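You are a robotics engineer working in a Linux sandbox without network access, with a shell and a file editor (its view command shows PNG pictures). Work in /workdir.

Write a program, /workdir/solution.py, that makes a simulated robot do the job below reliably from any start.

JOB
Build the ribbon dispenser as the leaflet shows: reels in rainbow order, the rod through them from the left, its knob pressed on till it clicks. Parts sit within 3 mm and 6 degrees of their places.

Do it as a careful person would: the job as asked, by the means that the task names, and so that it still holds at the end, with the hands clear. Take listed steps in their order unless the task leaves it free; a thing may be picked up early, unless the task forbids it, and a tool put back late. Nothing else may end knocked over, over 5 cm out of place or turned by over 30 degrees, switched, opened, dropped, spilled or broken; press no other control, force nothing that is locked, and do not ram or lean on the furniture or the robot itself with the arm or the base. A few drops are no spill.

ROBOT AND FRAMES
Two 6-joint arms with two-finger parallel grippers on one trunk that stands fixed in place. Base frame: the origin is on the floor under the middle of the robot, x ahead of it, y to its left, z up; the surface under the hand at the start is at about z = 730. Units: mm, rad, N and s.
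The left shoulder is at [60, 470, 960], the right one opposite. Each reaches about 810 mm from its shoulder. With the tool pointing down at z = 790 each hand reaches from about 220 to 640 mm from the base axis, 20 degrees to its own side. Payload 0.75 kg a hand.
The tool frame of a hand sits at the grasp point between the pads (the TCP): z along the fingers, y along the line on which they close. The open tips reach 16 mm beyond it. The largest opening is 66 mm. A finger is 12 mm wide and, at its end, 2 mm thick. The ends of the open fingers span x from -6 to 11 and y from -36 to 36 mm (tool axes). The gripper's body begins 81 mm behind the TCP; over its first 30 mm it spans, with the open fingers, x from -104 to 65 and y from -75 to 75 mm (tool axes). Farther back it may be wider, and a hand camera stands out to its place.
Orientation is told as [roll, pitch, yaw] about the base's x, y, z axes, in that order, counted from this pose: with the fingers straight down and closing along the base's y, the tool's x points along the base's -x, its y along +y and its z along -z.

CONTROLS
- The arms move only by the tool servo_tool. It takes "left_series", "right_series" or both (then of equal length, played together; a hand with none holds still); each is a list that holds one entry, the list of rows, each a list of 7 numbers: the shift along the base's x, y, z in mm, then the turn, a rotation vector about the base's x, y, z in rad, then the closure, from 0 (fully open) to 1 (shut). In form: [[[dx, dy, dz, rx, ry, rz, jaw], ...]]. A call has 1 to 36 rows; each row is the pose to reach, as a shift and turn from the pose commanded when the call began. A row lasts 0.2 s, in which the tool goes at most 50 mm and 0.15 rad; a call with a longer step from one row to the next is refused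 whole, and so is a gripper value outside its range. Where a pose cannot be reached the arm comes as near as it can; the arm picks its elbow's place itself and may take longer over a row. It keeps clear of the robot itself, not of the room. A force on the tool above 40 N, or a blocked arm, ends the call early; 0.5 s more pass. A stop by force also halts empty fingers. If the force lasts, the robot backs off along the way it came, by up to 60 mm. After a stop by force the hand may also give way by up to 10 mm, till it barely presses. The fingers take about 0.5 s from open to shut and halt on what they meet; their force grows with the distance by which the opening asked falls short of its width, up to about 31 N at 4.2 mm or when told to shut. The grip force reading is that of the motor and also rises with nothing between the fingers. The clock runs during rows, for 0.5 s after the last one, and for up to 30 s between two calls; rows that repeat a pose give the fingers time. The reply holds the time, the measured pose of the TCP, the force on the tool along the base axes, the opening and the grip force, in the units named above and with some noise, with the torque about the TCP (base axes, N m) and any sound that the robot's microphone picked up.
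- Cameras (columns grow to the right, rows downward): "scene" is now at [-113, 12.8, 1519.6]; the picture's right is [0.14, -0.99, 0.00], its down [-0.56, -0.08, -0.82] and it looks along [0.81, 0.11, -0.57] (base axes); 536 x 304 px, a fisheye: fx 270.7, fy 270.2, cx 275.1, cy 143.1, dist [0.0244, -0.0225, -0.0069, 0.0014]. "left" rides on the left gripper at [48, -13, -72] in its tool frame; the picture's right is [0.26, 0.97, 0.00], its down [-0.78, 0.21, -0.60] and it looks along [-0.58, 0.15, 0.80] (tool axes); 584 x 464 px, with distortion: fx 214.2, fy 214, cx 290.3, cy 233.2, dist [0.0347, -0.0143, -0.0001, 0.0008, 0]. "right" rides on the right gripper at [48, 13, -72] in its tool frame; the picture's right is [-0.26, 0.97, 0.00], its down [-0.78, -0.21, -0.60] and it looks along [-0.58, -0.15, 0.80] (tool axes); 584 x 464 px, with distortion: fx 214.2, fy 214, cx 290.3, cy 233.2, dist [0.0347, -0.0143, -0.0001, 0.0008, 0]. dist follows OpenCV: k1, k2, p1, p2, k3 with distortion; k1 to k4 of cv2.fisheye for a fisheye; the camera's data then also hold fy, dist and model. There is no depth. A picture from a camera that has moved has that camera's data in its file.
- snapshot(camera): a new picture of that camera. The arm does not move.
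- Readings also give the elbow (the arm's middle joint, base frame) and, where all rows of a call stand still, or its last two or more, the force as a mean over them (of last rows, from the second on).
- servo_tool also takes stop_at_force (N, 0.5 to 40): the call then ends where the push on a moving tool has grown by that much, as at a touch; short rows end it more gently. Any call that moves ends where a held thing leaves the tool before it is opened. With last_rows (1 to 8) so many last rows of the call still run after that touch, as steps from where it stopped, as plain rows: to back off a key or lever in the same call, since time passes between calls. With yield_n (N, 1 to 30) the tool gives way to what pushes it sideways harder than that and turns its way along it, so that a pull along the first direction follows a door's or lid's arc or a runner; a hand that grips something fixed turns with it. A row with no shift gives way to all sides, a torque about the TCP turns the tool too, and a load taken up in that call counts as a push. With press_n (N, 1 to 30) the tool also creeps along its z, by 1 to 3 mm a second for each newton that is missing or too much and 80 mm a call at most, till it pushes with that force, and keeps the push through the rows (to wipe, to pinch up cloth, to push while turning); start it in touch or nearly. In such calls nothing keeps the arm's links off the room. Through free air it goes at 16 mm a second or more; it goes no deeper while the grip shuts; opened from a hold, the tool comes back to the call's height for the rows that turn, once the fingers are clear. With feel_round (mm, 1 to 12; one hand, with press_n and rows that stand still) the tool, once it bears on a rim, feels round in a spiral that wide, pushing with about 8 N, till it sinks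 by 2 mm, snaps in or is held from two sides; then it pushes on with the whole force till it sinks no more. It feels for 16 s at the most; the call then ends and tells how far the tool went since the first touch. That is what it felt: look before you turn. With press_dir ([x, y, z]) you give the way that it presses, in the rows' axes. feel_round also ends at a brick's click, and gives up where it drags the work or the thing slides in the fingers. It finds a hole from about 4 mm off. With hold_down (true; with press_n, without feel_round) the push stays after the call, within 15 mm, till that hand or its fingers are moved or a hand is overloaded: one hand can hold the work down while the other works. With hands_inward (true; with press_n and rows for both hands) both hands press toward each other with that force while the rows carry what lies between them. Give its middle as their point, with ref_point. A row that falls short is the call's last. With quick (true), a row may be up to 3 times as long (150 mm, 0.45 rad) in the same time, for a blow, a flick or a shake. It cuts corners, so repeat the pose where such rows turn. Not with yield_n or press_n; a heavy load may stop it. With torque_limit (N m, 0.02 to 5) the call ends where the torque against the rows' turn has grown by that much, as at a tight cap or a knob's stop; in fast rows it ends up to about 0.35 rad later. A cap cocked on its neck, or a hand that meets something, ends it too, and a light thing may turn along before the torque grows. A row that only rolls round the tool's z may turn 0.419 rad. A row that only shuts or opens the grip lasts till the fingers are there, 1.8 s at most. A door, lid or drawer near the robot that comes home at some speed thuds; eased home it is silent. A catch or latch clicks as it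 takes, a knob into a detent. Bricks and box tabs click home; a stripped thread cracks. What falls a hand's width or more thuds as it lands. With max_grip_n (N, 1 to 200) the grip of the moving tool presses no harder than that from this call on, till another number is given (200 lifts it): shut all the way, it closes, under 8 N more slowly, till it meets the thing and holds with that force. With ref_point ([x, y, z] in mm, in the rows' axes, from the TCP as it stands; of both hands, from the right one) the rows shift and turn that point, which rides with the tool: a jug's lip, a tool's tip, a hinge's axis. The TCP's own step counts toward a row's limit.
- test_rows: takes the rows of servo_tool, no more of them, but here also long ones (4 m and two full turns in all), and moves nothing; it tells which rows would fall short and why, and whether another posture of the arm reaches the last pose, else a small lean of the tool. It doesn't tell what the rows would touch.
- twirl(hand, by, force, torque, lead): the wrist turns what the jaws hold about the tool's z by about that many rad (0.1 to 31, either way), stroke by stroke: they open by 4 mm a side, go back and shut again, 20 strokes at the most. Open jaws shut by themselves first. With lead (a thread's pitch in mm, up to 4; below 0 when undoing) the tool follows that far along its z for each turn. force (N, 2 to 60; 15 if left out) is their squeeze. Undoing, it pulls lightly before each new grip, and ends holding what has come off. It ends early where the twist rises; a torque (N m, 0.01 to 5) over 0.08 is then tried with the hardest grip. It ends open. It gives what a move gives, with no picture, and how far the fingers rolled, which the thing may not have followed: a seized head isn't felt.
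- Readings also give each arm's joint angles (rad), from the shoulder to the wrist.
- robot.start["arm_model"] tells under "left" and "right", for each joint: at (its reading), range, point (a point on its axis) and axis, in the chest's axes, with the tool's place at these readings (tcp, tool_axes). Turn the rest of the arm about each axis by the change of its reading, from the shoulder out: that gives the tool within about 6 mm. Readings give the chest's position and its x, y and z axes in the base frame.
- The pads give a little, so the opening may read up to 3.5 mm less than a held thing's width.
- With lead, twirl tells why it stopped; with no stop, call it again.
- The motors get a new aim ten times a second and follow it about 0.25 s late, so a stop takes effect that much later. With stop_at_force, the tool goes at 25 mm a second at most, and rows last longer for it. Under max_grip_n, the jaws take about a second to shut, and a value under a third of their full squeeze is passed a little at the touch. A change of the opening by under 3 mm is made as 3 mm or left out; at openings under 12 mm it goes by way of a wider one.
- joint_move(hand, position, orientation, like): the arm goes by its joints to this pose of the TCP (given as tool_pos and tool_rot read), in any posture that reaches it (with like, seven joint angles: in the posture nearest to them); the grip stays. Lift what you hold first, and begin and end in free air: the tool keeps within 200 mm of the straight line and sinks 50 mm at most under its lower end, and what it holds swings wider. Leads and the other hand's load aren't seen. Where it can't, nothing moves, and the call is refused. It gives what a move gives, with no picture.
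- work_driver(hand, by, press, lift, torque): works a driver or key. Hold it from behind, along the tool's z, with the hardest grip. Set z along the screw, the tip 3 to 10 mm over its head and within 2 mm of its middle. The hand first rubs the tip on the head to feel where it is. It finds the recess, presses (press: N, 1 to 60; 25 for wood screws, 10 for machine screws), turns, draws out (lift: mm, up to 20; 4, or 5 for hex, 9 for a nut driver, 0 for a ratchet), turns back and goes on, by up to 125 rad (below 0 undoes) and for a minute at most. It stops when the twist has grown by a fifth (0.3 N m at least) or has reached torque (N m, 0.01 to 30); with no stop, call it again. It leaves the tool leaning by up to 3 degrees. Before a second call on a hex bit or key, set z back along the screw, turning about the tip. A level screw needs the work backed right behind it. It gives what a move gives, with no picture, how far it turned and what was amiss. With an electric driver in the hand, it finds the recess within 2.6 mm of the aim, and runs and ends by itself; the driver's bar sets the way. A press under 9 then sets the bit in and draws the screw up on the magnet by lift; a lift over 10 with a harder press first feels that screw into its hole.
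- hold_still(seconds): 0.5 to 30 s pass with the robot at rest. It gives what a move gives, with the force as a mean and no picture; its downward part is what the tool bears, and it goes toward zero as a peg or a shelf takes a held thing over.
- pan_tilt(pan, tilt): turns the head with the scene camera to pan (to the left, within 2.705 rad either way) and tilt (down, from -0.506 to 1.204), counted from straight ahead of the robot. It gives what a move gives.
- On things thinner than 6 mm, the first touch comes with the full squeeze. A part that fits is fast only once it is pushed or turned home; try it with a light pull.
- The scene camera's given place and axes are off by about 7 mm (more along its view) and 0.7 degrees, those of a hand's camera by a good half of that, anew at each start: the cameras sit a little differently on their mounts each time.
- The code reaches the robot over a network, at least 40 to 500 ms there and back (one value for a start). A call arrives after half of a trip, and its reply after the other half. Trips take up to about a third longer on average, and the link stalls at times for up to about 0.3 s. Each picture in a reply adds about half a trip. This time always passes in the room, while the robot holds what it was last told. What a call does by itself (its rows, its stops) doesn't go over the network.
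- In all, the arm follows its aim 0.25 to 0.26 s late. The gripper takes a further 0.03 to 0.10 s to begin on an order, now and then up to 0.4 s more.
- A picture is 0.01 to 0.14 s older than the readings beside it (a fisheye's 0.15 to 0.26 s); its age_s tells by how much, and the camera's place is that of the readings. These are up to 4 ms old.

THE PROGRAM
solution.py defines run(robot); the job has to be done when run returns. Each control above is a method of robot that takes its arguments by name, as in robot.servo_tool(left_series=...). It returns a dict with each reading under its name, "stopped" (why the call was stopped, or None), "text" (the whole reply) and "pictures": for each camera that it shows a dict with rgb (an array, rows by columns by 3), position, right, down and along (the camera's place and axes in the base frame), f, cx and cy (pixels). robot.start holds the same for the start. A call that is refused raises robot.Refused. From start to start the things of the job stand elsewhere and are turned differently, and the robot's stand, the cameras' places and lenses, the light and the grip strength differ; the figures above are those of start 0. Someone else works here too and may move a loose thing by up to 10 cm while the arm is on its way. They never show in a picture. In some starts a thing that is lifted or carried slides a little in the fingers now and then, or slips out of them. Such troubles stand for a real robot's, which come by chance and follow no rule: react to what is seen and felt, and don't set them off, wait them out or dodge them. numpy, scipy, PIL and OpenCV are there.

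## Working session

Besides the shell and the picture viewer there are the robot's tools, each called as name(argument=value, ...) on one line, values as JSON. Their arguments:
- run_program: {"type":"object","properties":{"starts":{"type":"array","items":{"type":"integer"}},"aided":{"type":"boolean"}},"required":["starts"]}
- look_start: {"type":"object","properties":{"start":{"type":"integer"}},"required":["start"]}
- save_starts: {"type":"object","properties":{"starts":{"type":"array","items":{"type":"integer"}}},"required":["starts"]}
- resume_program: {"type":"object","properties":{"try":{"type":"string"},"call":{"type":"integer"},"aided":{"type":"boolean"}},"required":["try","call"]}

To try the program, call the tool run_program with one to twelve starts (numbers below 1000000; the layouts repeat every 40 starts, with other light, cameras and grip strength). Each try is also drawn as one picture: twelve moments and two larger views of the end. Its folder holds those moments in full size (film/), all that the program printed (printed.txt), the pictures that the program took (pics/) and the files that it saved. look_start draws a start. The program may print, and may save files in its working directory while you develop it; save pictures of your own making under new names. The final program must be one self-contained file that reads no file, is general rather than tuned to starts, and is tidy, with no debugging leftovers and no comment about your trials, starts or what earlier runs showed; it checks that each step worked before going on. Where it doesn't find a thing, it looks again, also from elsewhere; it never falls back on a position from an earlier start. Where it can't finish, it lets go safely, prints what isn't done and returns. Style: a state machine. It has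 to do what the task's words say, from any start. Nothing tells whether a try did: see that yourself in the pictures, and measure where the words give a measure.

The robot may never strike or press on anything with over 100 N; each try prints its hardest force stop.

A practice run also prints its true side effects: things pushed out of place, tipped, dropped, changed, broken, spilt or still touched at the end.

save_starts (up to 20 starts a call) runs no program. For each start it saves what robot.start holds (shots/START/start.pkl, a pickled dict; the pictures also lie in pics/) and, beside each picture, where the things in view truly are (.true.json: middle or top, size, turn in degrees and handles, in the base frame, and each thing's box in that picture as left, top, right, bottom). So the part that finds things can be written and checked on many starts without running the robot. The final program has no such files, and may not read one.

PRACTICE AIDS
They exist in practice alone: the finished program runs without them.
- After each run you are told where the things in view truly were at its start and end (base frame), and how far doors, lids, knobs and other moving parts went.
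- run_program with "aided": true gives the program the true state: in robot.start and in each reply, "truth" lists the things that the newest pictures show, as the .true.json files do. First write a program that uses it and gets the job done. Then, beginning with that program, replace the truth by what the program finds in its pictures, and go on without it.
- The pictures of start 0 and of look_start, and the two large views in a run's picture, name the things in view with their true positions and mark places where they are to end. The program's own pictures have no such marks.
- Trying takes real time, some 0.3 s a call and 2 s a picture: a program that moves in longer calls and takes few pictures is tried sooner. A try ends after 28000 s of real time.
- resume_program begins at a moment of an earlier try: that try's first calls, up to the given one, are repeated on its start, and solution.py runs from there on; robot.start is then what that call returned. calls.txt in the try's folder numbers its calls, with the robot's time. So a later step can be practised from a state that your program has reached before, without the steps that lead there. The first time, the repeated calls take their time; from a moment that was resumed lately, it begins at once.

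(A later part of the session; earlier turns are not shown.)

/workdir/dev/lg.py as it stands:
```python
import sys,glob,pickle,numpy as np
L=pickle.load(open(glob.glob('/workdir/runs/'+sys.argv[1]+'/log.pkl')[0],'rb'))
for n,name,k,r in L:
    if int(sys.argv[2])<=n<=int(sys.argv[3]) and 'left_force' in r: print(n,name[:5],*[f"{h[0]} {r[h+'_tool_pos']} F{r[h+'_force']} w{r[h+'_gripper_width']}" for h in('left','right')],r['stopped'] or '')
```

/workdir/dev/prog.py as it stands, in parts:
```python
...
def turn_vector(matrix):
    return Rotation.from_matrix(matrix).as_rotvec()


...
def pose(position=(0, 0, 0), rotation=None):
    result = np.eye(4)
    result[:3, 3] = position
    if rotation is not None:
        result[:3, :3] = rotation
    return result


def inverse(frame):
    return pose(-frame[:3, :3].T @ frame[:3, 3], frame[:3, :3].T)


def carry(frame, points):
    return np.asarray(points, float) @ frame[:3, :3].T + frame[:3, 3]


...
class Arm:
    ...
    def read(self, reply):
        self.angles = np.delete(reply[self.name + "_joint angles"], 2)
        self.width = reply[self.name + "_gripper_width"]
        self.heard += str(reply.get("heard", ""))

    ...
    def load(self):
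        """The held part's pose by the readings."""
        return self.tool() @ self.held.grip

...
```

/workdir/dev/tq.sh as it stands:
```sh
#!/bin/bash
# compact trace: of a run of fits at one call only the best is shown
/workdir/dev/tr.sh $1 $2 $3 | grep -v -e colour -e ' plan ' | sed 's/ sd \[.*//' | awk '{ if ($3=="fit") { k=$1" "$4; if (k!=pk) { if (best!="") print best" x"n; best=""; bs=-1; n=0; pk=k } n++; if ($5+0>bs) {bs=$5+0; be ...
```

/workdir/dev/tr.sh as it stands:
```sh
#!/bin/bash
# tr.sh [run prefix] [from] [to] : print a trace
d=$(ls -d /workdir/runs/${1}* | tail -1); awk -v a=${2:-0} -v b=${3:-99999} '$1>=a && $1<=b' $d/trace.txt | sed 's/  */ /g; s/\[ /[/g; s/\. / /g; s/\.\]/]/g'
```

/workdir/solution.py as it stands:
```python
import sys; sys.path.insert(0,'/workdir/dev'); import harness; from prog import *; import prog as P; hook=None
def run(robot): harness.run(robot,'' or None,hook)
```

View /workdir/v/a.png

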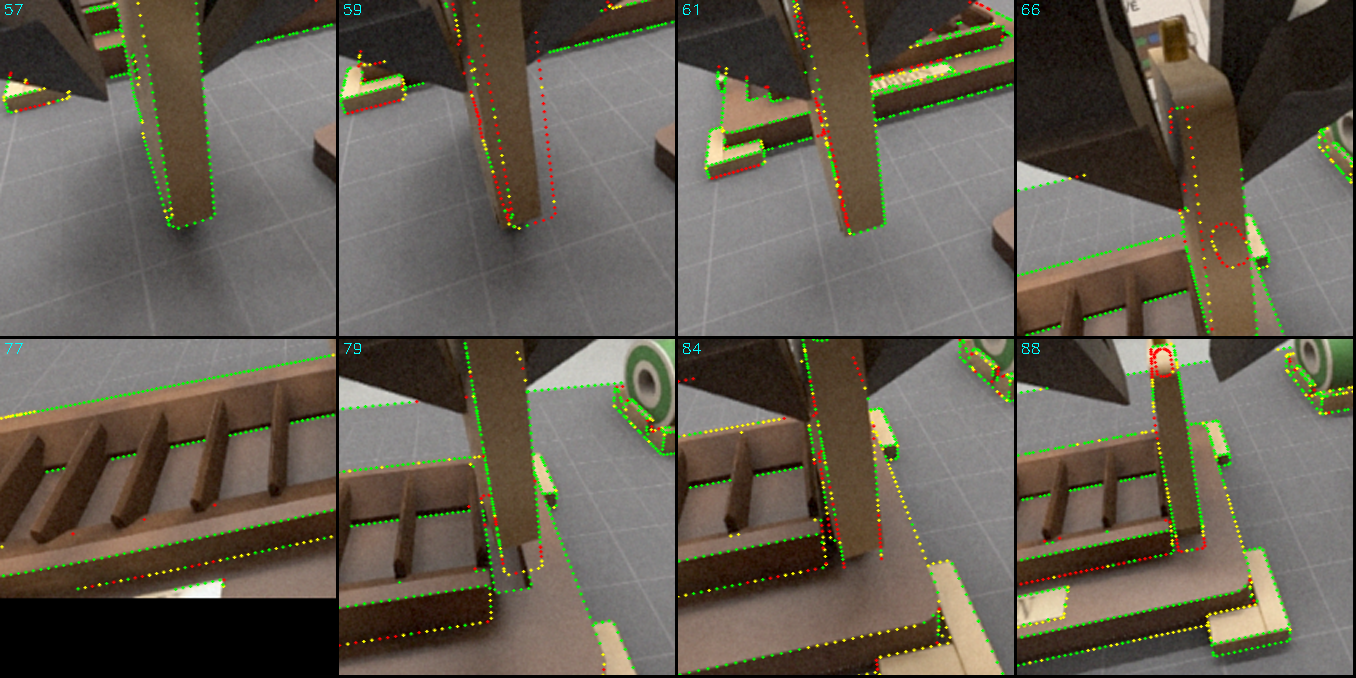

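```bash
cd /workdir/dev; export OMP_NUM_THREADS=1 OPENBLAS_NUM_THREADS=1; cat > t34.py <<'E'
from lib import *
sys.path.insert(0,'/workdir/dev'); import prog, re
from collections import defaultdict
MID={'CHEE':(0,0,46),'REEL':(0,0,0),'ROD':(0,9,0),'KNOB':(0,-9,0),'RAIL':(0,30,0)}
C=defaultdict(list)
for run in sorted(glob.glob('/workdir/runs/034_*')):
    F=pickle.load(open(run+'/fits.pkl','rb')); o={'left':[],'right':[]}
    for n,nm,sights,prior,cov,reaches,r in F:
        if tuple(reaches)==(6,3,2):
            v=pickle.load(open(f'{run}/views/{sights[0][0]:03d}.pkl','rb'))
            a=v[0].arm
            b=[f for s,f in v[1] if s and s.startswith('FINGERS')][:2]; tool=b[0].copy(); tool[:3,3]=(b[0][:3,3]+b[1][:3,3])/2
            tool=v[0].pose@inverse(v[2])@tool
            o['left' if tool[1,3]>-999 and v[0].given is not None and (inverse(tool)@v[0].pose)[1,3]<0 else 'right'].append('%s%+.1f/%d'%(nm[0] if nm[:2]!='RA' else 'T',carry(inverse(tool)@r[0],MID[nm[:4]])[1],r[3]*100))
    print(run[-7:],'L',*o['left'][:5],' R',*o['right'][:10])
    T=open(run+'/trace.txt').read().split('\n'); st=None
    for i,l in enumerate(T):
        w=l.split()
        if len(w)>3 and w[2]=='STATE': st=w[3]
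        if len(w)>5 and w[2]=='fit' and w[3]!='BASE' and st in('check','inspect','take'): C[st,w[3][:4]].append(float(w[5]))
for k in sorted(C): print(k,len(C[k]),np.percentile(C[k],[0,5,25,50,95]))
E
python3 t34.py
```

```text
start10 L C+0.0/57 C+0.1/63 R-0.2/74  R C+0.3/61 R-0.1/72 R-0.1/58 R-0.1/62 R-0.1/67 R-0.0/61 R-0.0/71 K-0.1/65 T-0.0/66
start12 L C-0.2/59 C+0.5/49 R-0.0/74 T+0.2/68  R C+0.6/62 R+0.2/71 R+0.2/80 R+0.2/59 R+0.4/63 R+0.2/77 R+0.2/69 K+0.3/73
start13 L C-0.3/61 C+0.4/30 R-0.1/73  R C+0.4/62 C+0.1/54 R+0.1/67 R+0.1/74 R+0.0/74 R-0.0/69 R+0.0/69 R-0.0/69 K+0.0/69 T-0.1/71
start18 L C+0.7/60 C+0.6/61  R C-2.3/17 R+0.1/68 R+1.0/50 R+0.4/60 R+0.5/63 R+0.2/75 R+0.2/70
start20 L C+0.3/58 C-0.0/60 R+0.2/66  R C+0.1/59 C-0.1/53 R-0.0/63 R+0.1/60 R+0.0/54 R-0.1/64 R+0.2/59 R+0.2/64 K+0.1/54 T+0.1/58
start23 L C-0.1/63 C-0.4/56 R-0.3/77  R C+0.3/57 R-0.0/69 R-0.2/78 R-0.3/75 R-0.3/73 R-0.3/75 R-0.2/69 K+0.0/68 T-0.1/69
start25 L C+0.1/53 C-0.0/57 R+0.1/72  R C+0.1/64 R-0.1/75 R-0.2/82 R-0.2/77 R-0.2/73 R-0.2/80 R-0.2/70 K+0.9/52 T-0.3/30
start27 L C-0.2/61 C-0.1/63 R-0.1/66  R C+0.2/63 C+0.4/55 R+0.3/66 R+0.2/79 R+0.1/75 R+0.1/75 R+0.1/71 R+0.2/70 K+0.2/63 T+0.1/76
start30 L C+0.2/63 C+0.3/54 R+0.1/67  R C+0.1/62 C+0.1/51 R+0.2/74 R+0.2/60 R+0.2/53 R+0.2/72 R+0.2/79 R+0.2/72 K+0.1/67 T+0.3/55
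start34 L C+0.4/57 C-0.4/37 R+0.4/61  R R-0.1/67 R+0.1/58 R+0.2/76 R-0.1/60 R-0.1/72 R-0.1/67 K+0.1/39
start38 L  R
_start8 L C+0.3/64 C+0.2/58 R+0.3/62 T+0.2/70  R R-0.1/66 R-0.1/71 R+0.3/69 R+0.4/79 R+0.1/63 R+0.1/68 K+0.3/68
('check', 'CHEE') 35 [0.49 0.6  0.65 0.67 0.76]
('check', 'KNOB') 10 [0.49 0.53 0.62 0.68 0.73]
('check', 'RAIL') 9 [0.43 0.51 0.66 0.68 0.76]
('check', 'REEL') 66 [0.51 0.57 0.66 0.73 0.84]
('check', 'ROD') 10 [0.43 0.44 0.51 0.54 0.62]
('inspect', 'CHEE') 60 [0.31 0.61 0.67 0.71 0.75]
('inspect', 'KNOB') 19 [0.56 0.59 0.61 0.65 0.7 ]
('inspect', 'RAIL') 8 [0.69 0.69 0.7  0.72 0.8 ]
('inspect', 'REEL') 180 [0.42 0.49 0.54 0.59 0.66]
('inspect', 'ROD') 19 [0.2  0.26 0.45 0.6  0.68]
('take', 'CHEE') 105 [0.17 0.53 0.62 0.65 0.74]
('take', 'KNOB') 31 [0.25 0.4  0.56 0.65 0.73]
('take', 'RAIL') 41 [0.03 0.09 0.13 0.63 0.81]
('take', 'REEL') 198 [0.51 0.58 0.66 0.71 0.8 ]
('take', 'ROD') 30 [0.62 0.64 0.68 0.73 0.79]
```

```bash
cd /workdir/dev; export OMP_NUM_THREADS=1 OPENBLAS_NUM_THREADS=1; ./tq.sh 034_start18 45 56; python3 lg.py 034_start18 55 60 | sed 's/ l \[.*w[0-9.]* r / r /'; python3 - <<'E'
from lib import *
sys.path.insert(0,'/workdir/dev'); import prog
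F=pickle.load(open('/workdir/runs/034_start18/fits.pkl','rb'))
for n,nm,sights,prior,cov,reaches,r in F:
    if 50<n<60 and nm=='CHEEK':
        v=pickle.load(open(f'/workdir/runs/034_start18/views/{n:03d}.pkl','rb')); b=[f for s,f in v[1] if s and s.startswith('FINGERS')][:2]
        print(n,r[0][:3,3],turn_vector(r[0][:3,:3])*57.3,'tool',(b[0][:3,3]+b[1][:3,3])/2,b[0][:3,1])
E
```

```text
45 cam 1.18 0/1 [-0 0.3 -0.2 -0 -0.1 -0 ] s0 0.1s
45 fit CHEEK 86 0.69 [0.1 0 0 -0 0.1 0 ] x5
46 press l err [0.9 0.1 0.3 0.2 -0.2 -0.2] want [-0 -0 -1] F [0 0 7]
46 STATE release cheek
48 jaw l 26 26.1
49 move l 9 at [-118.1 44.1 95.9] err [0.3 0.2 0 0 0.1 0.3] F [4 -5 -2]
49 STATE check cheek
50 cam 1.22 0/1 [-0.3 -0.2 -0.3 -0 -0 -0 ] s0 0.1s
50 fit CHEEK 127 0.78 [0.9 0.4 0.4 -0 -0.1 -0.1] x1
50 STATE choose cheek
50 STATE prepare cheek
50 STATE take cheek
52 move l 45 at [-170.9 406.8 254.1] err [-0.3 -0.6 0.6 0.2 0 0.1] F [4 -1 2]
54 move r 57 at [-129.1 44.8 92.5] err [-1.1 -0.7 -0.2 0 0.2 -0.1] F [1 2 1]
55 cam 1.07 0/1 [-0.5 -0.5 -0 0 -0.1 0.1] s0 0.3s
55 fit CHEEK 112 0.69 [0.1 0.3 -0 0.2 -0.1 0 ] x1
56 move r 8 at [-103.8 46 49.4] err [-0.9 0.4 0 -0.2 0.2 -0 ] F [-4 -6 1]
56 servo r [390.4, 55.2, 787.4] F[-3.9, -6.2, 1.0] w25.9 
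58 servo r [391.7, 57.5, 787.9] F[-0.2, -1.4, 0.4] w9.3 
60 servo r [392.3, 56.9, 822.3] F[0.1, 0.6, -3.7] w9.2 
55 [-104.03   45.76    0.34] [ 0.18 -0.15 -0.09] tool [-128.84   45.11   92.74] [0.01 1.   0.  ]
57 [-103.96   45.61    0.22] [ 0.01 -0.28 -0.05] tool [-103.64   46.01   49.72] [ 0.  1. -0.]
59 [-103.37   45.25    0.31] [-0.77 -0.07 -0.21] tool [-102.18   48.17   49.99] [-0.    1.    0.01]
```

```bash
cd /workdir/dev; export OMP_NUM_THREADS=1 OPENBLAS_NUM_THREADS=1; ./tq.sh 034_start25 292 362 | grep -v -e ' cam 1' -e 'fit REELS' -e 'inspect .* reel' | cut -c1-110 | awk '!($1>=304 && $1<=336 && $2=="move")'
```

```text
623 force 6 [array([2.2, -0.2, 1.5]), array([1.8, 0.1, 1.4])]
625 SOUND ['heard: snap']
625 force 11 [array([1.7, -1 , 2.5]), array([1 , 0.4, 1.3])]
626 STATE centre_rod knob
628 move l 5 at [6 136.6 58.4] err [2.8 -0.7 2.8 -0.3 -0.6 -0 ] F [4 -3 -3]
639 move l 48 at [-119.9 457.9 255.9] err [0.8 -0.6 1.2 -0 -0 -0.3] F [3 -2 0]
639 fit KNOB 21 0.76 [-0.1 -0 0.1 0 -0.2 -0 ] x5
641 move r 1 at [2.1 -101.5 50.7] err [-0.1 -1.2 -2.1 -0 0.2 0.1] F [-4 -2 2]
644 move r 2 at [2.8 -100.8 53.3] err [0.5 -0.5 0.5 -0.1 0.1 -0.3] F [5 1 -3]
645 STATE release knob
648 jaw r 38 37.6
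651 move r 9 at [3.9 -125.5 97 ] err [1.4 0.8 0.8 0.2 -0.2 -0.1] F [4 2 -3]
651 STATE check knob
651 fit KNOB 33 0.71 [1.2 0.1 -1 0.3 -0 0.4] x1
651 inspect knob True [1.2 0.1 -1 ]
651 STATE choose knob
651 STATE inspect knob
657 move r 27 at [-52.8 -71.2 116.4] err [0.7 0.1 0.9 -0.2 -0.1 -0.1] F [1 1 1]
661 move r 12 at [-66 14.8 104.4] err [-1.5 1.2 0.6 0.2 0.2 -0.2] F [-2 -5 1]
672 move r 46 at [-119 -358.5 255 ] err [0.1 1.8 0.3 0 -0.1 0.2] F [4 2 0]
682 move l 45 at [-65.2 71.2 103.7] err [0 -0.9 -0.2 -0 0.4 0.3] F [-3 4 1]
682 fit BASE 731 0.74 [0 -0.1 0 -0.1 -0.1 -0.1] x1
682 fit CHEEK 163 0.75 [0.1 0.3 -0.1 -0 -0 -0.1] x1
682 inspect cheek True [0.4 0.4 -0.2]
682 fit CHEEK 151 0.69 [-0.7 0.5 -0.2 -0.1 0.2 0.4] x1
682 inspect cheek True [-0.4 0.2 0 ]
682 fit ROD 23 0.57 [-0.3 0.3 -0.4 -0.5 0 0.3] x1
682 inspect rod True [-0.3 -0.3 -1 ]
682 fit KNOB 19 0.63 [-0.1 0.1 -0 -0 0 -0.2] x1
682 inspect knob True [1.2 0.2 -1.2]
682 STATE choose knob
682 STATE prepare tie rail
682 STATE take tie rail
695 move l 48 at [-119.9 457.1 254.7] err [0.9 -1.4 0 -0 -0.2 -0.1] F [3 -1 2]
704 move r 38 at [-142.1 -2.9 70 ] err [2.7 -0.1 0.5 0.2 -0.1 -0.1] F [-2 -3 0]
704 fit RAIL 7 0.03 [-1.3 0.2 -0 -0.1 -0 2 ] x1
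704 PRINT the tie rail is not where it was
704 STATE recover tie rail
706 STATE find tie rail
712 move r 26 at [-193.8 57 111.7] err [0.9 -1.6 -0.4 -0.3 0.2 -0 ] F [-2 -6 -1]
712 fit RAIL 69 0.30 [-0.6 1.5 -1.1 0.2 -0.7 0.5] x2
712 STATE prepare tie rail
712 STATE take tie rail
718 move r 20 at [-152.6 8.6 69.1] err [1 -1.3 0.7 0 -0.1 0.2] F [2 5 -2]
718 fit RAIL 79 0.37 [-1.2 0.3 0.3 -1.3 -0.5 0 ] x1
721 move r 7 at [-152.4 10.3 20.3] err [0.8 0.3 0.9 -0.1 -0.1 -0.4] F [-2 -4 2]
721 fit RAIL 56 0.25 [0.4 0.1 0.2 -0.8 -0.9 -0.4] x1
721 PRINT the tie rail is not between the fingers
721 STATE recover tie rail
724 jaw r 51.6 51.6
726 move r 8 at [-154 11.5 59.9] err [0.3 0.1 -0.4 0 0.1 -0 ] F [1 0 -3]
726 STATE find tie rail
731 move r 18 at [-205.3 60.9 111.1] err [-1.3 0.8 -1 -0.1 0 0.2] F [-3 -6 0]
731 fit RAIL 67 0.30 [-1.4 1.5 -1.8 0.4 1.7 0.5] x2
731 STATE prepare tie rail
731 STATE take tie rail
738 move r 25 at [-154.4 -1.5 68.8] err [0.8 -1 -0.4 0.2 -0.2 0 ] F [2 4 -2]
738 fit RAIL 81 0.39 [-1.2 -0.4 0.3 -0.3 -0.8 0.4] x1
741 move r 7 at [-154 5.4 19.9] err [-0.4 -1.2 -0.3 -0.3 0.1 -0.2] F [-2 -3 1]
741 fit RAIL 74 0.35 [0.1 -0.4 0.3 -1.5 0 -0.7] x1
742 jaw r 0 21.0
742 fit RAIL 52 0.31 [-1.1 -0 0.1 -0.4 0.5 -0 ] x1
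745 move r 7 at [-154.6 6.9 53.9] err [-0.3 0.8 -1.1 0.2 -0.2 0.1] F [1 -1 -4]
745 STATE review_grip tie rail
745 fit RAIL 61 0.38 [2 1.1 2.6 -1.8 6.3 -1.1] x37
745 STATE fit_rail tie rail
753 move r 26 at [0.3 -34.9 123.9] err [0.5 -1.9 0.5 -0.1 0.1 -0.2] F [1 0 2]
753 fit BASE 118 0.71 [0 0.1 -0 -0 0.1 0 ] x1
753 fit RAIL 72 0.46 [1.5 0.3 -9.2 -1.6 8.6 -0.2] x37
756 move r 3 at [-0.7 -32.1 117.1] err [-0.2 0.4 0.7 0.1 0.1 -0.1] F [0 1 2]
756 fit RAIL 73 0.50 [1.1 0.6 -3.4 -0.4 7.9 -0.5] x21
756 fit CHEEK 20 0.51 [0 0 -0 -0.1 0 0.1] x2
760 move r 4 at [-0.5 -29.4 111.1] err [-0.3 0.4 -0.3 -0.2 -0.2 0.1] F [1 0 2]
760 aim short -0.4 beside 0.5 trim [0.2 -0.2 0 0.1 0.1 0 ]
762 move r 5 at [0.1 -27.9 103.6] err [0.2 2.2 4.3 0.5 -0.2 0.2] F [1 0 6]
762 aim short 4.5 beside 2.2 trim [0.2 -0.2 0 0.1 0.1 0 ]
763 press r err [0.4 0.7 0.4 0.1 -0.1 -0 ] want [-0 -0 -3] F [-3 -3 6]
763 fit RAIL 39 0.40 [0.9 -0.2 -0.4 1.4 1 0.2] x37
763 PRINT the rail has not gone onto both pegs
763 STATE recover tie rail
767 STATE withdraw tie rail
771 move r 14 at [0.6 -31.1 121.3] err [0.6 0.6 -0.6 -0.1 -0.2 0.2] F [4 5 -2]
771 STATE review_grip tie rail
771 fit RAIL 70 0.47 [2.1 -0.9 1.4 1.1 1.8 0.4] x37
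771 STATE fit_rail tie rail
775 move r 2 at [-0.2 -30.7 122 ] err [-0.1 -0.2 -0.9 -0.3 -0.1 0.1] F [2 1 0]
775 fit BASE 122 0.77 [-0.1 0.1 -0.1 -0.1 0.3 0 ] x1
775 fit RAIL 68 0.44 [1.8 -0.8 1.8 -0.1 1.9 0.8] x37
778 move r 2 at [-0.2 -29.9 113.7] err [-0.6 0.4 -2.1 -0.1 0.2 0 ] F [-4 -2 0]
779 move r 1 at [-0.2 -29.9 113.7] err [-0.6 0.4 -2.1 -0.1 0.1 0.1] F [1 0 -2]
780 move r 1 at [-0.2 -29.9 113.7] err [-0.6 0.4 -2.1 -0.1 0.1 0.1] F [0 0 -3]
780 fit RAIL 71 0.47 [-1 -0.3 -6.3 -0 0.6 0.3] x37
780 fit CHEEK 22 0.38 [0 -0 -0 0.1 0 0.1] x2
785 move r 6 at [-1.3 -30.3 110.6] err [-1.2 0.1 -1.8 -0 -0.2 0 ] F [-1 -1 1]
785 aim short -1.9 beside 1.2 trim [0.7 -0.1 0 0 0.1 0 ]
787 move r 5 at [-1.6 -31.5 109.6] err [-2.2 -0.9 -2.8 -0.3 0.3 -0.2] F [-2 -2 1]
787 aim short -3.0 beside 2.1 trim [1.6 0.6 0 0.2 -0.1 0 ]
789 move r 5 at [2 -31 111.7] err [0.6 -1 -0.7 -0 0.1 0.2] F [-2 -1 2]
789 aim short -0.7 beside 2.4 trim [0.4 0.9 0 0.1 -0.1 0 ]
790 move r 4 at [1.1 -29.5 112.6] err [0.9 0.2 0.2 0 -0.1 -0.1] F [1 0 1]
790 aim short 0.2 beside 1.8 trim [-0.4 0.2 0 0 0 0 ]
792 move r 4 at [-0.4 -30.5 112.6] err [0.1 -0.2 0.1 -0 -0.1 0.1] F [1 1 2]
792 aim short 0.1 beside 0.4 trim [-0.2 0.2 0 0 0 0 ]
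```

```bash
cd /workdir; ls; wc -l src/*; cat dev/mk.sh; ls runs 2>/dev/null | tail -5
```

```text
dev
pics
runs
shots
solution.py
src
src_029
start0
v
   97 src/a_geometry.py
  183 src/b_model.py
  285 src/c_vision.py
  168 src/d_search.py
  328 src/e_arm.py
  209 src/f_parts.py
  233 src/g_bench.py
  512 src/h_job.py
 2015 total
#!/bin/bash
# mk.sh [checkpoint glob] [hook file] : dev build;   mk.sh final : clean build
cd /workdir; cat src/[a-y]_*.py > dev/prog.py; python3 -m py_compile dev/prog.py || exit 1
if [ "$1" = final ]; then cp dev/prog.py solution.py; exit; fi
{ echo "import sys; sys.path.insert(0,'/workdir/dev'); import harness; from prog import *; import prog as P; hook=None"; [ -n "$2" ] && cat dev/$2; echo "def run(robot): harness.run(robot,'$1' or None,hook)"; } > solution.py
034_start27
034_start30
034_start34
034_start38
034_start8
```

```bash
cd /workdir; cat src/a_geometry.py src/b_model.py
```

```text
"""Builds the ribbon dispenser with two arms.

All planning is done in the board frame: its origin lies on the mat under the middle of the
dispenser's base, x points away from the robot, y to the left along the rod, z up (mm, rad).
Each hand's camera is located by fitting a model of the kit to its picture; that corrects the
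arm's readings and shows how a part sits in the fingers. A state machine runs the leaflet's steps.
"""
import contextlib
import copy
import itertools

import cv2
import numpy as np
from scipy.ndimage import gaussian_filter1d
from scipy.optimize import linear_sum_assignment
from scipy.spatial import ConvexHull
from scipy.spatial.transform import Rotation

X, Y, Z = np.eye(3)


# ---------------------------------------------------------------- geometry

def unit(v):
    v = np.asarray(v, float)
    return v / (np.linalg.norm(v, axis=-1, keepdims=True) + 1e-12)


def turn(vector):
    """Rotation matrix of a rotation vector."""
    return cv2.Rodrigues(np.asarray(vector, float))[0]


def turn_vector(matrix):
    return Rotation.from_matrix(matrix).as_rotvec()


def nearest_rotation(matrix):
    u, _, vt = np.linalg.svd(matrix)
    return u @ vt


def pose(position=(0, 0, 0), rotation=None):
    result = np.eye(4)
    result[:3, 3] = position
    if rotation is not None:
        result[:3, :3] = rotation
    return result


def inverse(frame):
    return pose(-frame[:3, :3].T @ frame[:3, 3], frame[:3, :3].T)


def carry(frame, points):
    return np.asarray(points, float) @ frame[:3, :3].T + frame[:3, 3]


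def shifted(frame, shift):
    return pose(frame[:3, 3] + shift, frame[:3, :3])


def nudged(frame, change):
    """The frame moved by a shift and a turn about its own origin, both in the outer axes."""
    return pose(frame[:3, 3] + change[:3], turn(change[3:]) @ frame[:3, :3])


def difference(goal, frame):
    """The change that nudges a frame onto the goal."""
    return np.r_[goal[:3, 3] - frame[:3, 3], turn_vector(goal[:3, :3] @ frame[:3, :3].T)]


def between(first, last, share):
    return nudged(first, share * difference(last, first))


def turned_about(frame, point, vector):
    return pose(point, turn(vector)) @ pose(-np.asarray(point, float)) @ frame


def skew(v):
    return np.array([[0, -v[2], v[1]], [v[2], 0, -v[0]], [-v[1], v[0], 0]])


def both(rotation):
    """The 6 x 6 matrix that turns a shift and a turn together."""
    return np.kron(np.eye(2), rotation)


def spread(shift, angle, rotation=np.eye(3)):
    """Covariance of a pose from deviations in mm and degrees along the given axes."""
    sigma = np.r_[np.broadcast_to(shift, 3), np.radians(np.broadcast_to(angle, 3))]
    return both(rotation) @ np.diag(sigma ** 2) @ both(rotation).T


def degrees_between(a, b):
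    return np.degrees(np.arccos(np.clip(np.dot(unit(a), unit(b)), -1, 1)))


# ---------------------------------------------------------------- the kit, as convex pieces

COLOURS = {
    "mat": (112, 112, 116), "walnut": (135, 92, 72), "maple": (215, 178, 125), "brass": (185, 140, 55),
    "label": (235, 210, 160), "white": (225, 218, 210), "hollow": (45, 32, 26), "bore": (120, 114, 108),
    "red": (200, 45, 50), "orange": (230, 120, 40), "yellow": (225, 190, 55), "green": (65, 150, 70),
    "blue": (55, 105, 190), "purple": (130, 65, 165), "black": (25, 24, 24),
}
RAINBOW = ("red", "orange", "yellow", "green", "blue", "purple")
TABLE_HEIGHT = 730.0
MAT = (-190, 130, -340, 380)
GRID_PITCH = 20
BASE_TOP = 16.0
CHEEK_Y = 76.5
TAB_DEPTH = 12.0
CHEEK_TOP = 74.0
PEG_TIP = 83.0
BORE_HEIGHT = 39.4
ROD_HEIGHT = BASE_TOP - TAB_DEPTH + BORE_HEIGHT
SHAFT_LENGTH, HEAD_LENGTH = 176.0, 18.0
KNOB_LENGTH, KNOB_DEPTH = 19.0, 9.8
ROD_END = (SHAFT_LENGTH - KNOB_DEPTH) / 2
REEL_REST = 43.5
POCKET_PITCH = 22.5


class Piece:
    """A convex solid of one colour: its bounding planes and sample points along its edges."""

    def __init__(self, points, colour, step=2.0, traced=True):
        self.colour = colour
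        hull = ConvexHull(np.asarray(points, float))
        corners, faces = hull.points, hull.equations
        self.corners = corners[hull.vertices]
        self.planes = faces[np.unique(np.round(faces, 4) + 0.0, axis=0, return_index=True)[1]]
        self.middle = (corners.min(0) + corners.max(0)) / 2
        self.radius = np.linalg.norm(corners - self.middle, axis=1).max()
        samples = [np.empty((0, 12))]
        for i, k in np.ndindex(hull.neighbors.shape if traced else (0, 0)):
            j = hull.neighbors[i, k]
            if j < i or faces[i, :3] @ faces[j, :3] > 0.9999:
                continue
            a, b = corners[np.delete(hull.simplices[i], k)]
            length = np.linalg.norm(b - a)
            if length > 0.5:
                count = max(1, round(length / step))
                spots = a + (np.arange(count)[:, None] + 0.5) / count * (b - a)
                rest = np.r_[(b - a) / length, faces[i, :3], faces[j, :3]]
                samples.append(np.c_[spots, np.tile(rest, (count, 1))])
        self.edges = np.vstack(samples)


def block(x, y, z, colour, **options):
    return Piece(list(itertools.product(x, y, z)), colour, **options)


def prism(outline, axis, ends, colour, **options):
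    return Piece([np.insert(np.array(p, float), axis, e) for p in outline for e in ends], colour, **options)


def lathe(profile, axis, colour, centre=(0, 0), sides=24):
    """A solid of revolution from (place along the axis, radius) pairs."""
    angles = np.arange(sides) * 2 * np.pi / sides
    ring = np.c_[np.cos(angles), np.sin(angles)] * (1 + 3.3 / sides ** 2)
    return Piece([np.insert(centre + r * p, axis, e) for e, r in profile for p in ring], colour)


def arc(u, v, radius, quarter):
    angles = (quarter + np.linspace(0, 1, 5)) * np.pi / 2
    return list(np.c_[u + radius * np.cos(angles), v + radius * np.sin(angles)])


def rounded(half_u, half_v, radius):
    u, v = half_u - radius, half_v - radius
    return arc(u, v, radius, 0) + arc(-u, v, radius, 1) + arc(-u, -v, radius, 2) + arc(u, -v, radius, 3)


def disc(half_length, radius, axis, colour, centre=(0, 0), sides=20):
    return lathe([(-half_length, radius), (half_length, radius)], axis, colour, centre, sides)


class Shape:
    """A rigid set of pieces."""

    def __init__(self, pieces):
        self.pieces = pieces
        self.edges = np.vstack([p.edges for p in pieces])
        self.middles = np.array([p.middle for p in pieces])
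        self.radii = np.array([p.radius for p in pieces])
        self.corners = np.vstack([p.corners for p in pieces])
        self.lows = np.array([p.corners.min(0) for p in pieces])
        self.highs = np.array([p.corners.max(0) for p in pieces])
        self.colours = np.array([COLOURS[p.colour] for p in pieces], float)


REEL_STANDS = [(x, y) for x in (-25, 75) for y in (-180, -240, -300)]
CHEEK_STANDS = [(75, 230), (75, 310)]
ROD_STAND = (-96, 346, 17)
KNOB_STAND = (-130, -230.6, 11)
SIGNS = (-1, 1)


def board_shape():
    pieces = [block(MAT[:2], MAT[2:], (-6, 0), "mat", step=5)]
    for a, b in itertools.product(SIGNS, SIGNS):
        pieces.append(block((a * 24.5, a * 50.5), (b * 95.5, b * 103.5), (0, 7.8), "maple"))
        pieces.append(block((a * 42.5, a * 50.5), (b * 77.5, b * 95.5), (0, 7.8), "maple"))
        for x, y in CHEEK_STANDS:
            pieces.append(block((x + a * 14, x + a * 24), (y + b * 5.6, y + b * 11.6), (0, 10), "maple"))
    for a in SIGNS:
        for y in (200, 300):
            x = ROD_STAND[0]
            pieces.append(block((x + a * 6, x + a * 12.3), (y - 5, y + 5), (0, 17), "maple"))
        x, y = KNOB_STAND[0], KNOB_STAND[1] - 9.5
        pieces.append(block((x + a * 8.5, x + a * 12.5), (y - 12, y + 12), (0, 2.8), "maple"))
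        for x, y in REEL_STANDS:
            wedge = [(x + a * u, z) for u, z in ((9, 0), (25.5, 0), (25.5, 13), (21.5, 13))]
            pieces.append(prism(wedge, 1, (y - 13, y + 13), "maple"))
            pieces.append(block((x - 11, x + 11), (y + a * 10.2, y + a * 13), (0, 12), "maple"))
    return Shape(pieces)


def base_shape():
    pieces = [prism(rounded(42, 95, 7), 2, (0, BASE_TOP), "walnut"),
              block((-39, -30), (-30, 30), (BASE_TOP, 16.7), "label")]
    for a in SIGNS:
        pieces.append(block((-18.4, 18.4), (a * 71.1, a * 81.9), (15.9, BASE_TOP + 0.02), "hollow"))
        wedge = [(a * x, z) for x, z in ((12, 16), (25.4, 16), (25.4, 29), (21.3, 29), (12, 18))]
        pieces.append(prism(wedge, 1, (-69, 69), "walnut"))
    for y in (np.arange(7) - 3) * POCKET_PITCH:
        fin = [(y - 1.5, 16), (y + 1.5, 16), (y - 1.5, 30), (y + 1.5, 30), (y - 0.3, 32), (y + 0.3, 32)]
        pieces.append(prism(fin, 0, (-17, 17), "walnut", traced=False))
    return Shape(pieces)


def cheek_shape():
    """Origin in the middle of the tab's end."""
    top = CHEEK_TOP - 6
    outline = [(-27, TAB_DEPTH), (27, TAB_DEPTH)] + arc(21, top, 6, 0) + arc(-21, top, 6, 1)
    return Shape([prism(outline, 1, (-5, 5), "maple"),
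                  block((-18, 18), (-5, 5), (0, TAB_DEPTH), "maple"),
                  lathe([(CHEEK_TOP, 3), (PEG_TIP - 1.2, 3), (PEG_TIP, 2)], 2, "brass", sides=16),
                  disc(5.02, 5.6, 1, "hollow", (0, BORE_HEIGHT), 16)])


def reel_shape(colour):
    flanges = [lathe([(a * 7.5, 25), (a * 9, 25)], 1, "white", sides=48) for a in SIGNS]
    return Shape(flanges + [disc(7.5, 23.8, 1, colour, sides=36), disc(9.02, 22, 1, colour, sides=36),
                            disc(9.04, 13, 1, "white"), disc(9.06, 8.3, 1, "bore")])


def rod_shape():
    """Origin under the head; the shaft runs along -y."""
    shaft = [(0, 5), (1.5 - SHAFT_LENGTH, 5), (-SHAFT_LENGTH, 3.8)]
    return Shape([lathe(shaft, 1, "maple"), lathe([(0, 8), (2.5, 11), (13, 11), (HEAD_LENGTH, 7)], 1, "walnut")])


def knob_shape():
    """Origin in the mouth of its hole, which faces +y."""
    return Shape([lathe([(0, 8), (-3, 11), (-14, 11), (-KNOB_LENGTH, 7)], 1, "white"),
                  lathe([(0.02, 5.2), (-1, 5.2)], 1, "bore", sides=16)])


def rail_shape():
    holes = [disc(5.02, 3.4, 2, "hollow", (0, a * CHEEK_Y), 16) for a in SIGNS]
    return Shape([prism(rounded(11, 88, 5), 2, (-5, 5), "walnut")] + holes)


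def finger_shape(side):
    """One finger in the tool's axes, with its tip's inner face at y = 0."""
    sections = [(16.3, -2.2, 7.8, 0, 2.5), (-38, -21.5, 20, 5, 18), (-52, -25.5, 22, 6, 25), (-60, -22, 20, 6.5, 25)]
    blade = [(x, side * y, z) for z, *r in sections for x in r[:2] for y in r[2:]]
    return Shape([Piece(blade, "black", traced=False),
                  block((-20, 18), (side * 6.5, side * 25), (-82, -60), "black", traced=False)])


BOARD, BASE, CHEEK, ROD, KNOB, RAIL = (board_shape(), base_shape(), cheek_shape(), rod_shape(),
                                       knob_shape(), rail_shape())
FIXTURES = Shape(BOARD.pieces[1:])
REELS = {colour: reel_shape(colour) for colour in RAINBOW}
FINGERS = {side: finger_shape(side) for side in SIGNS}
```

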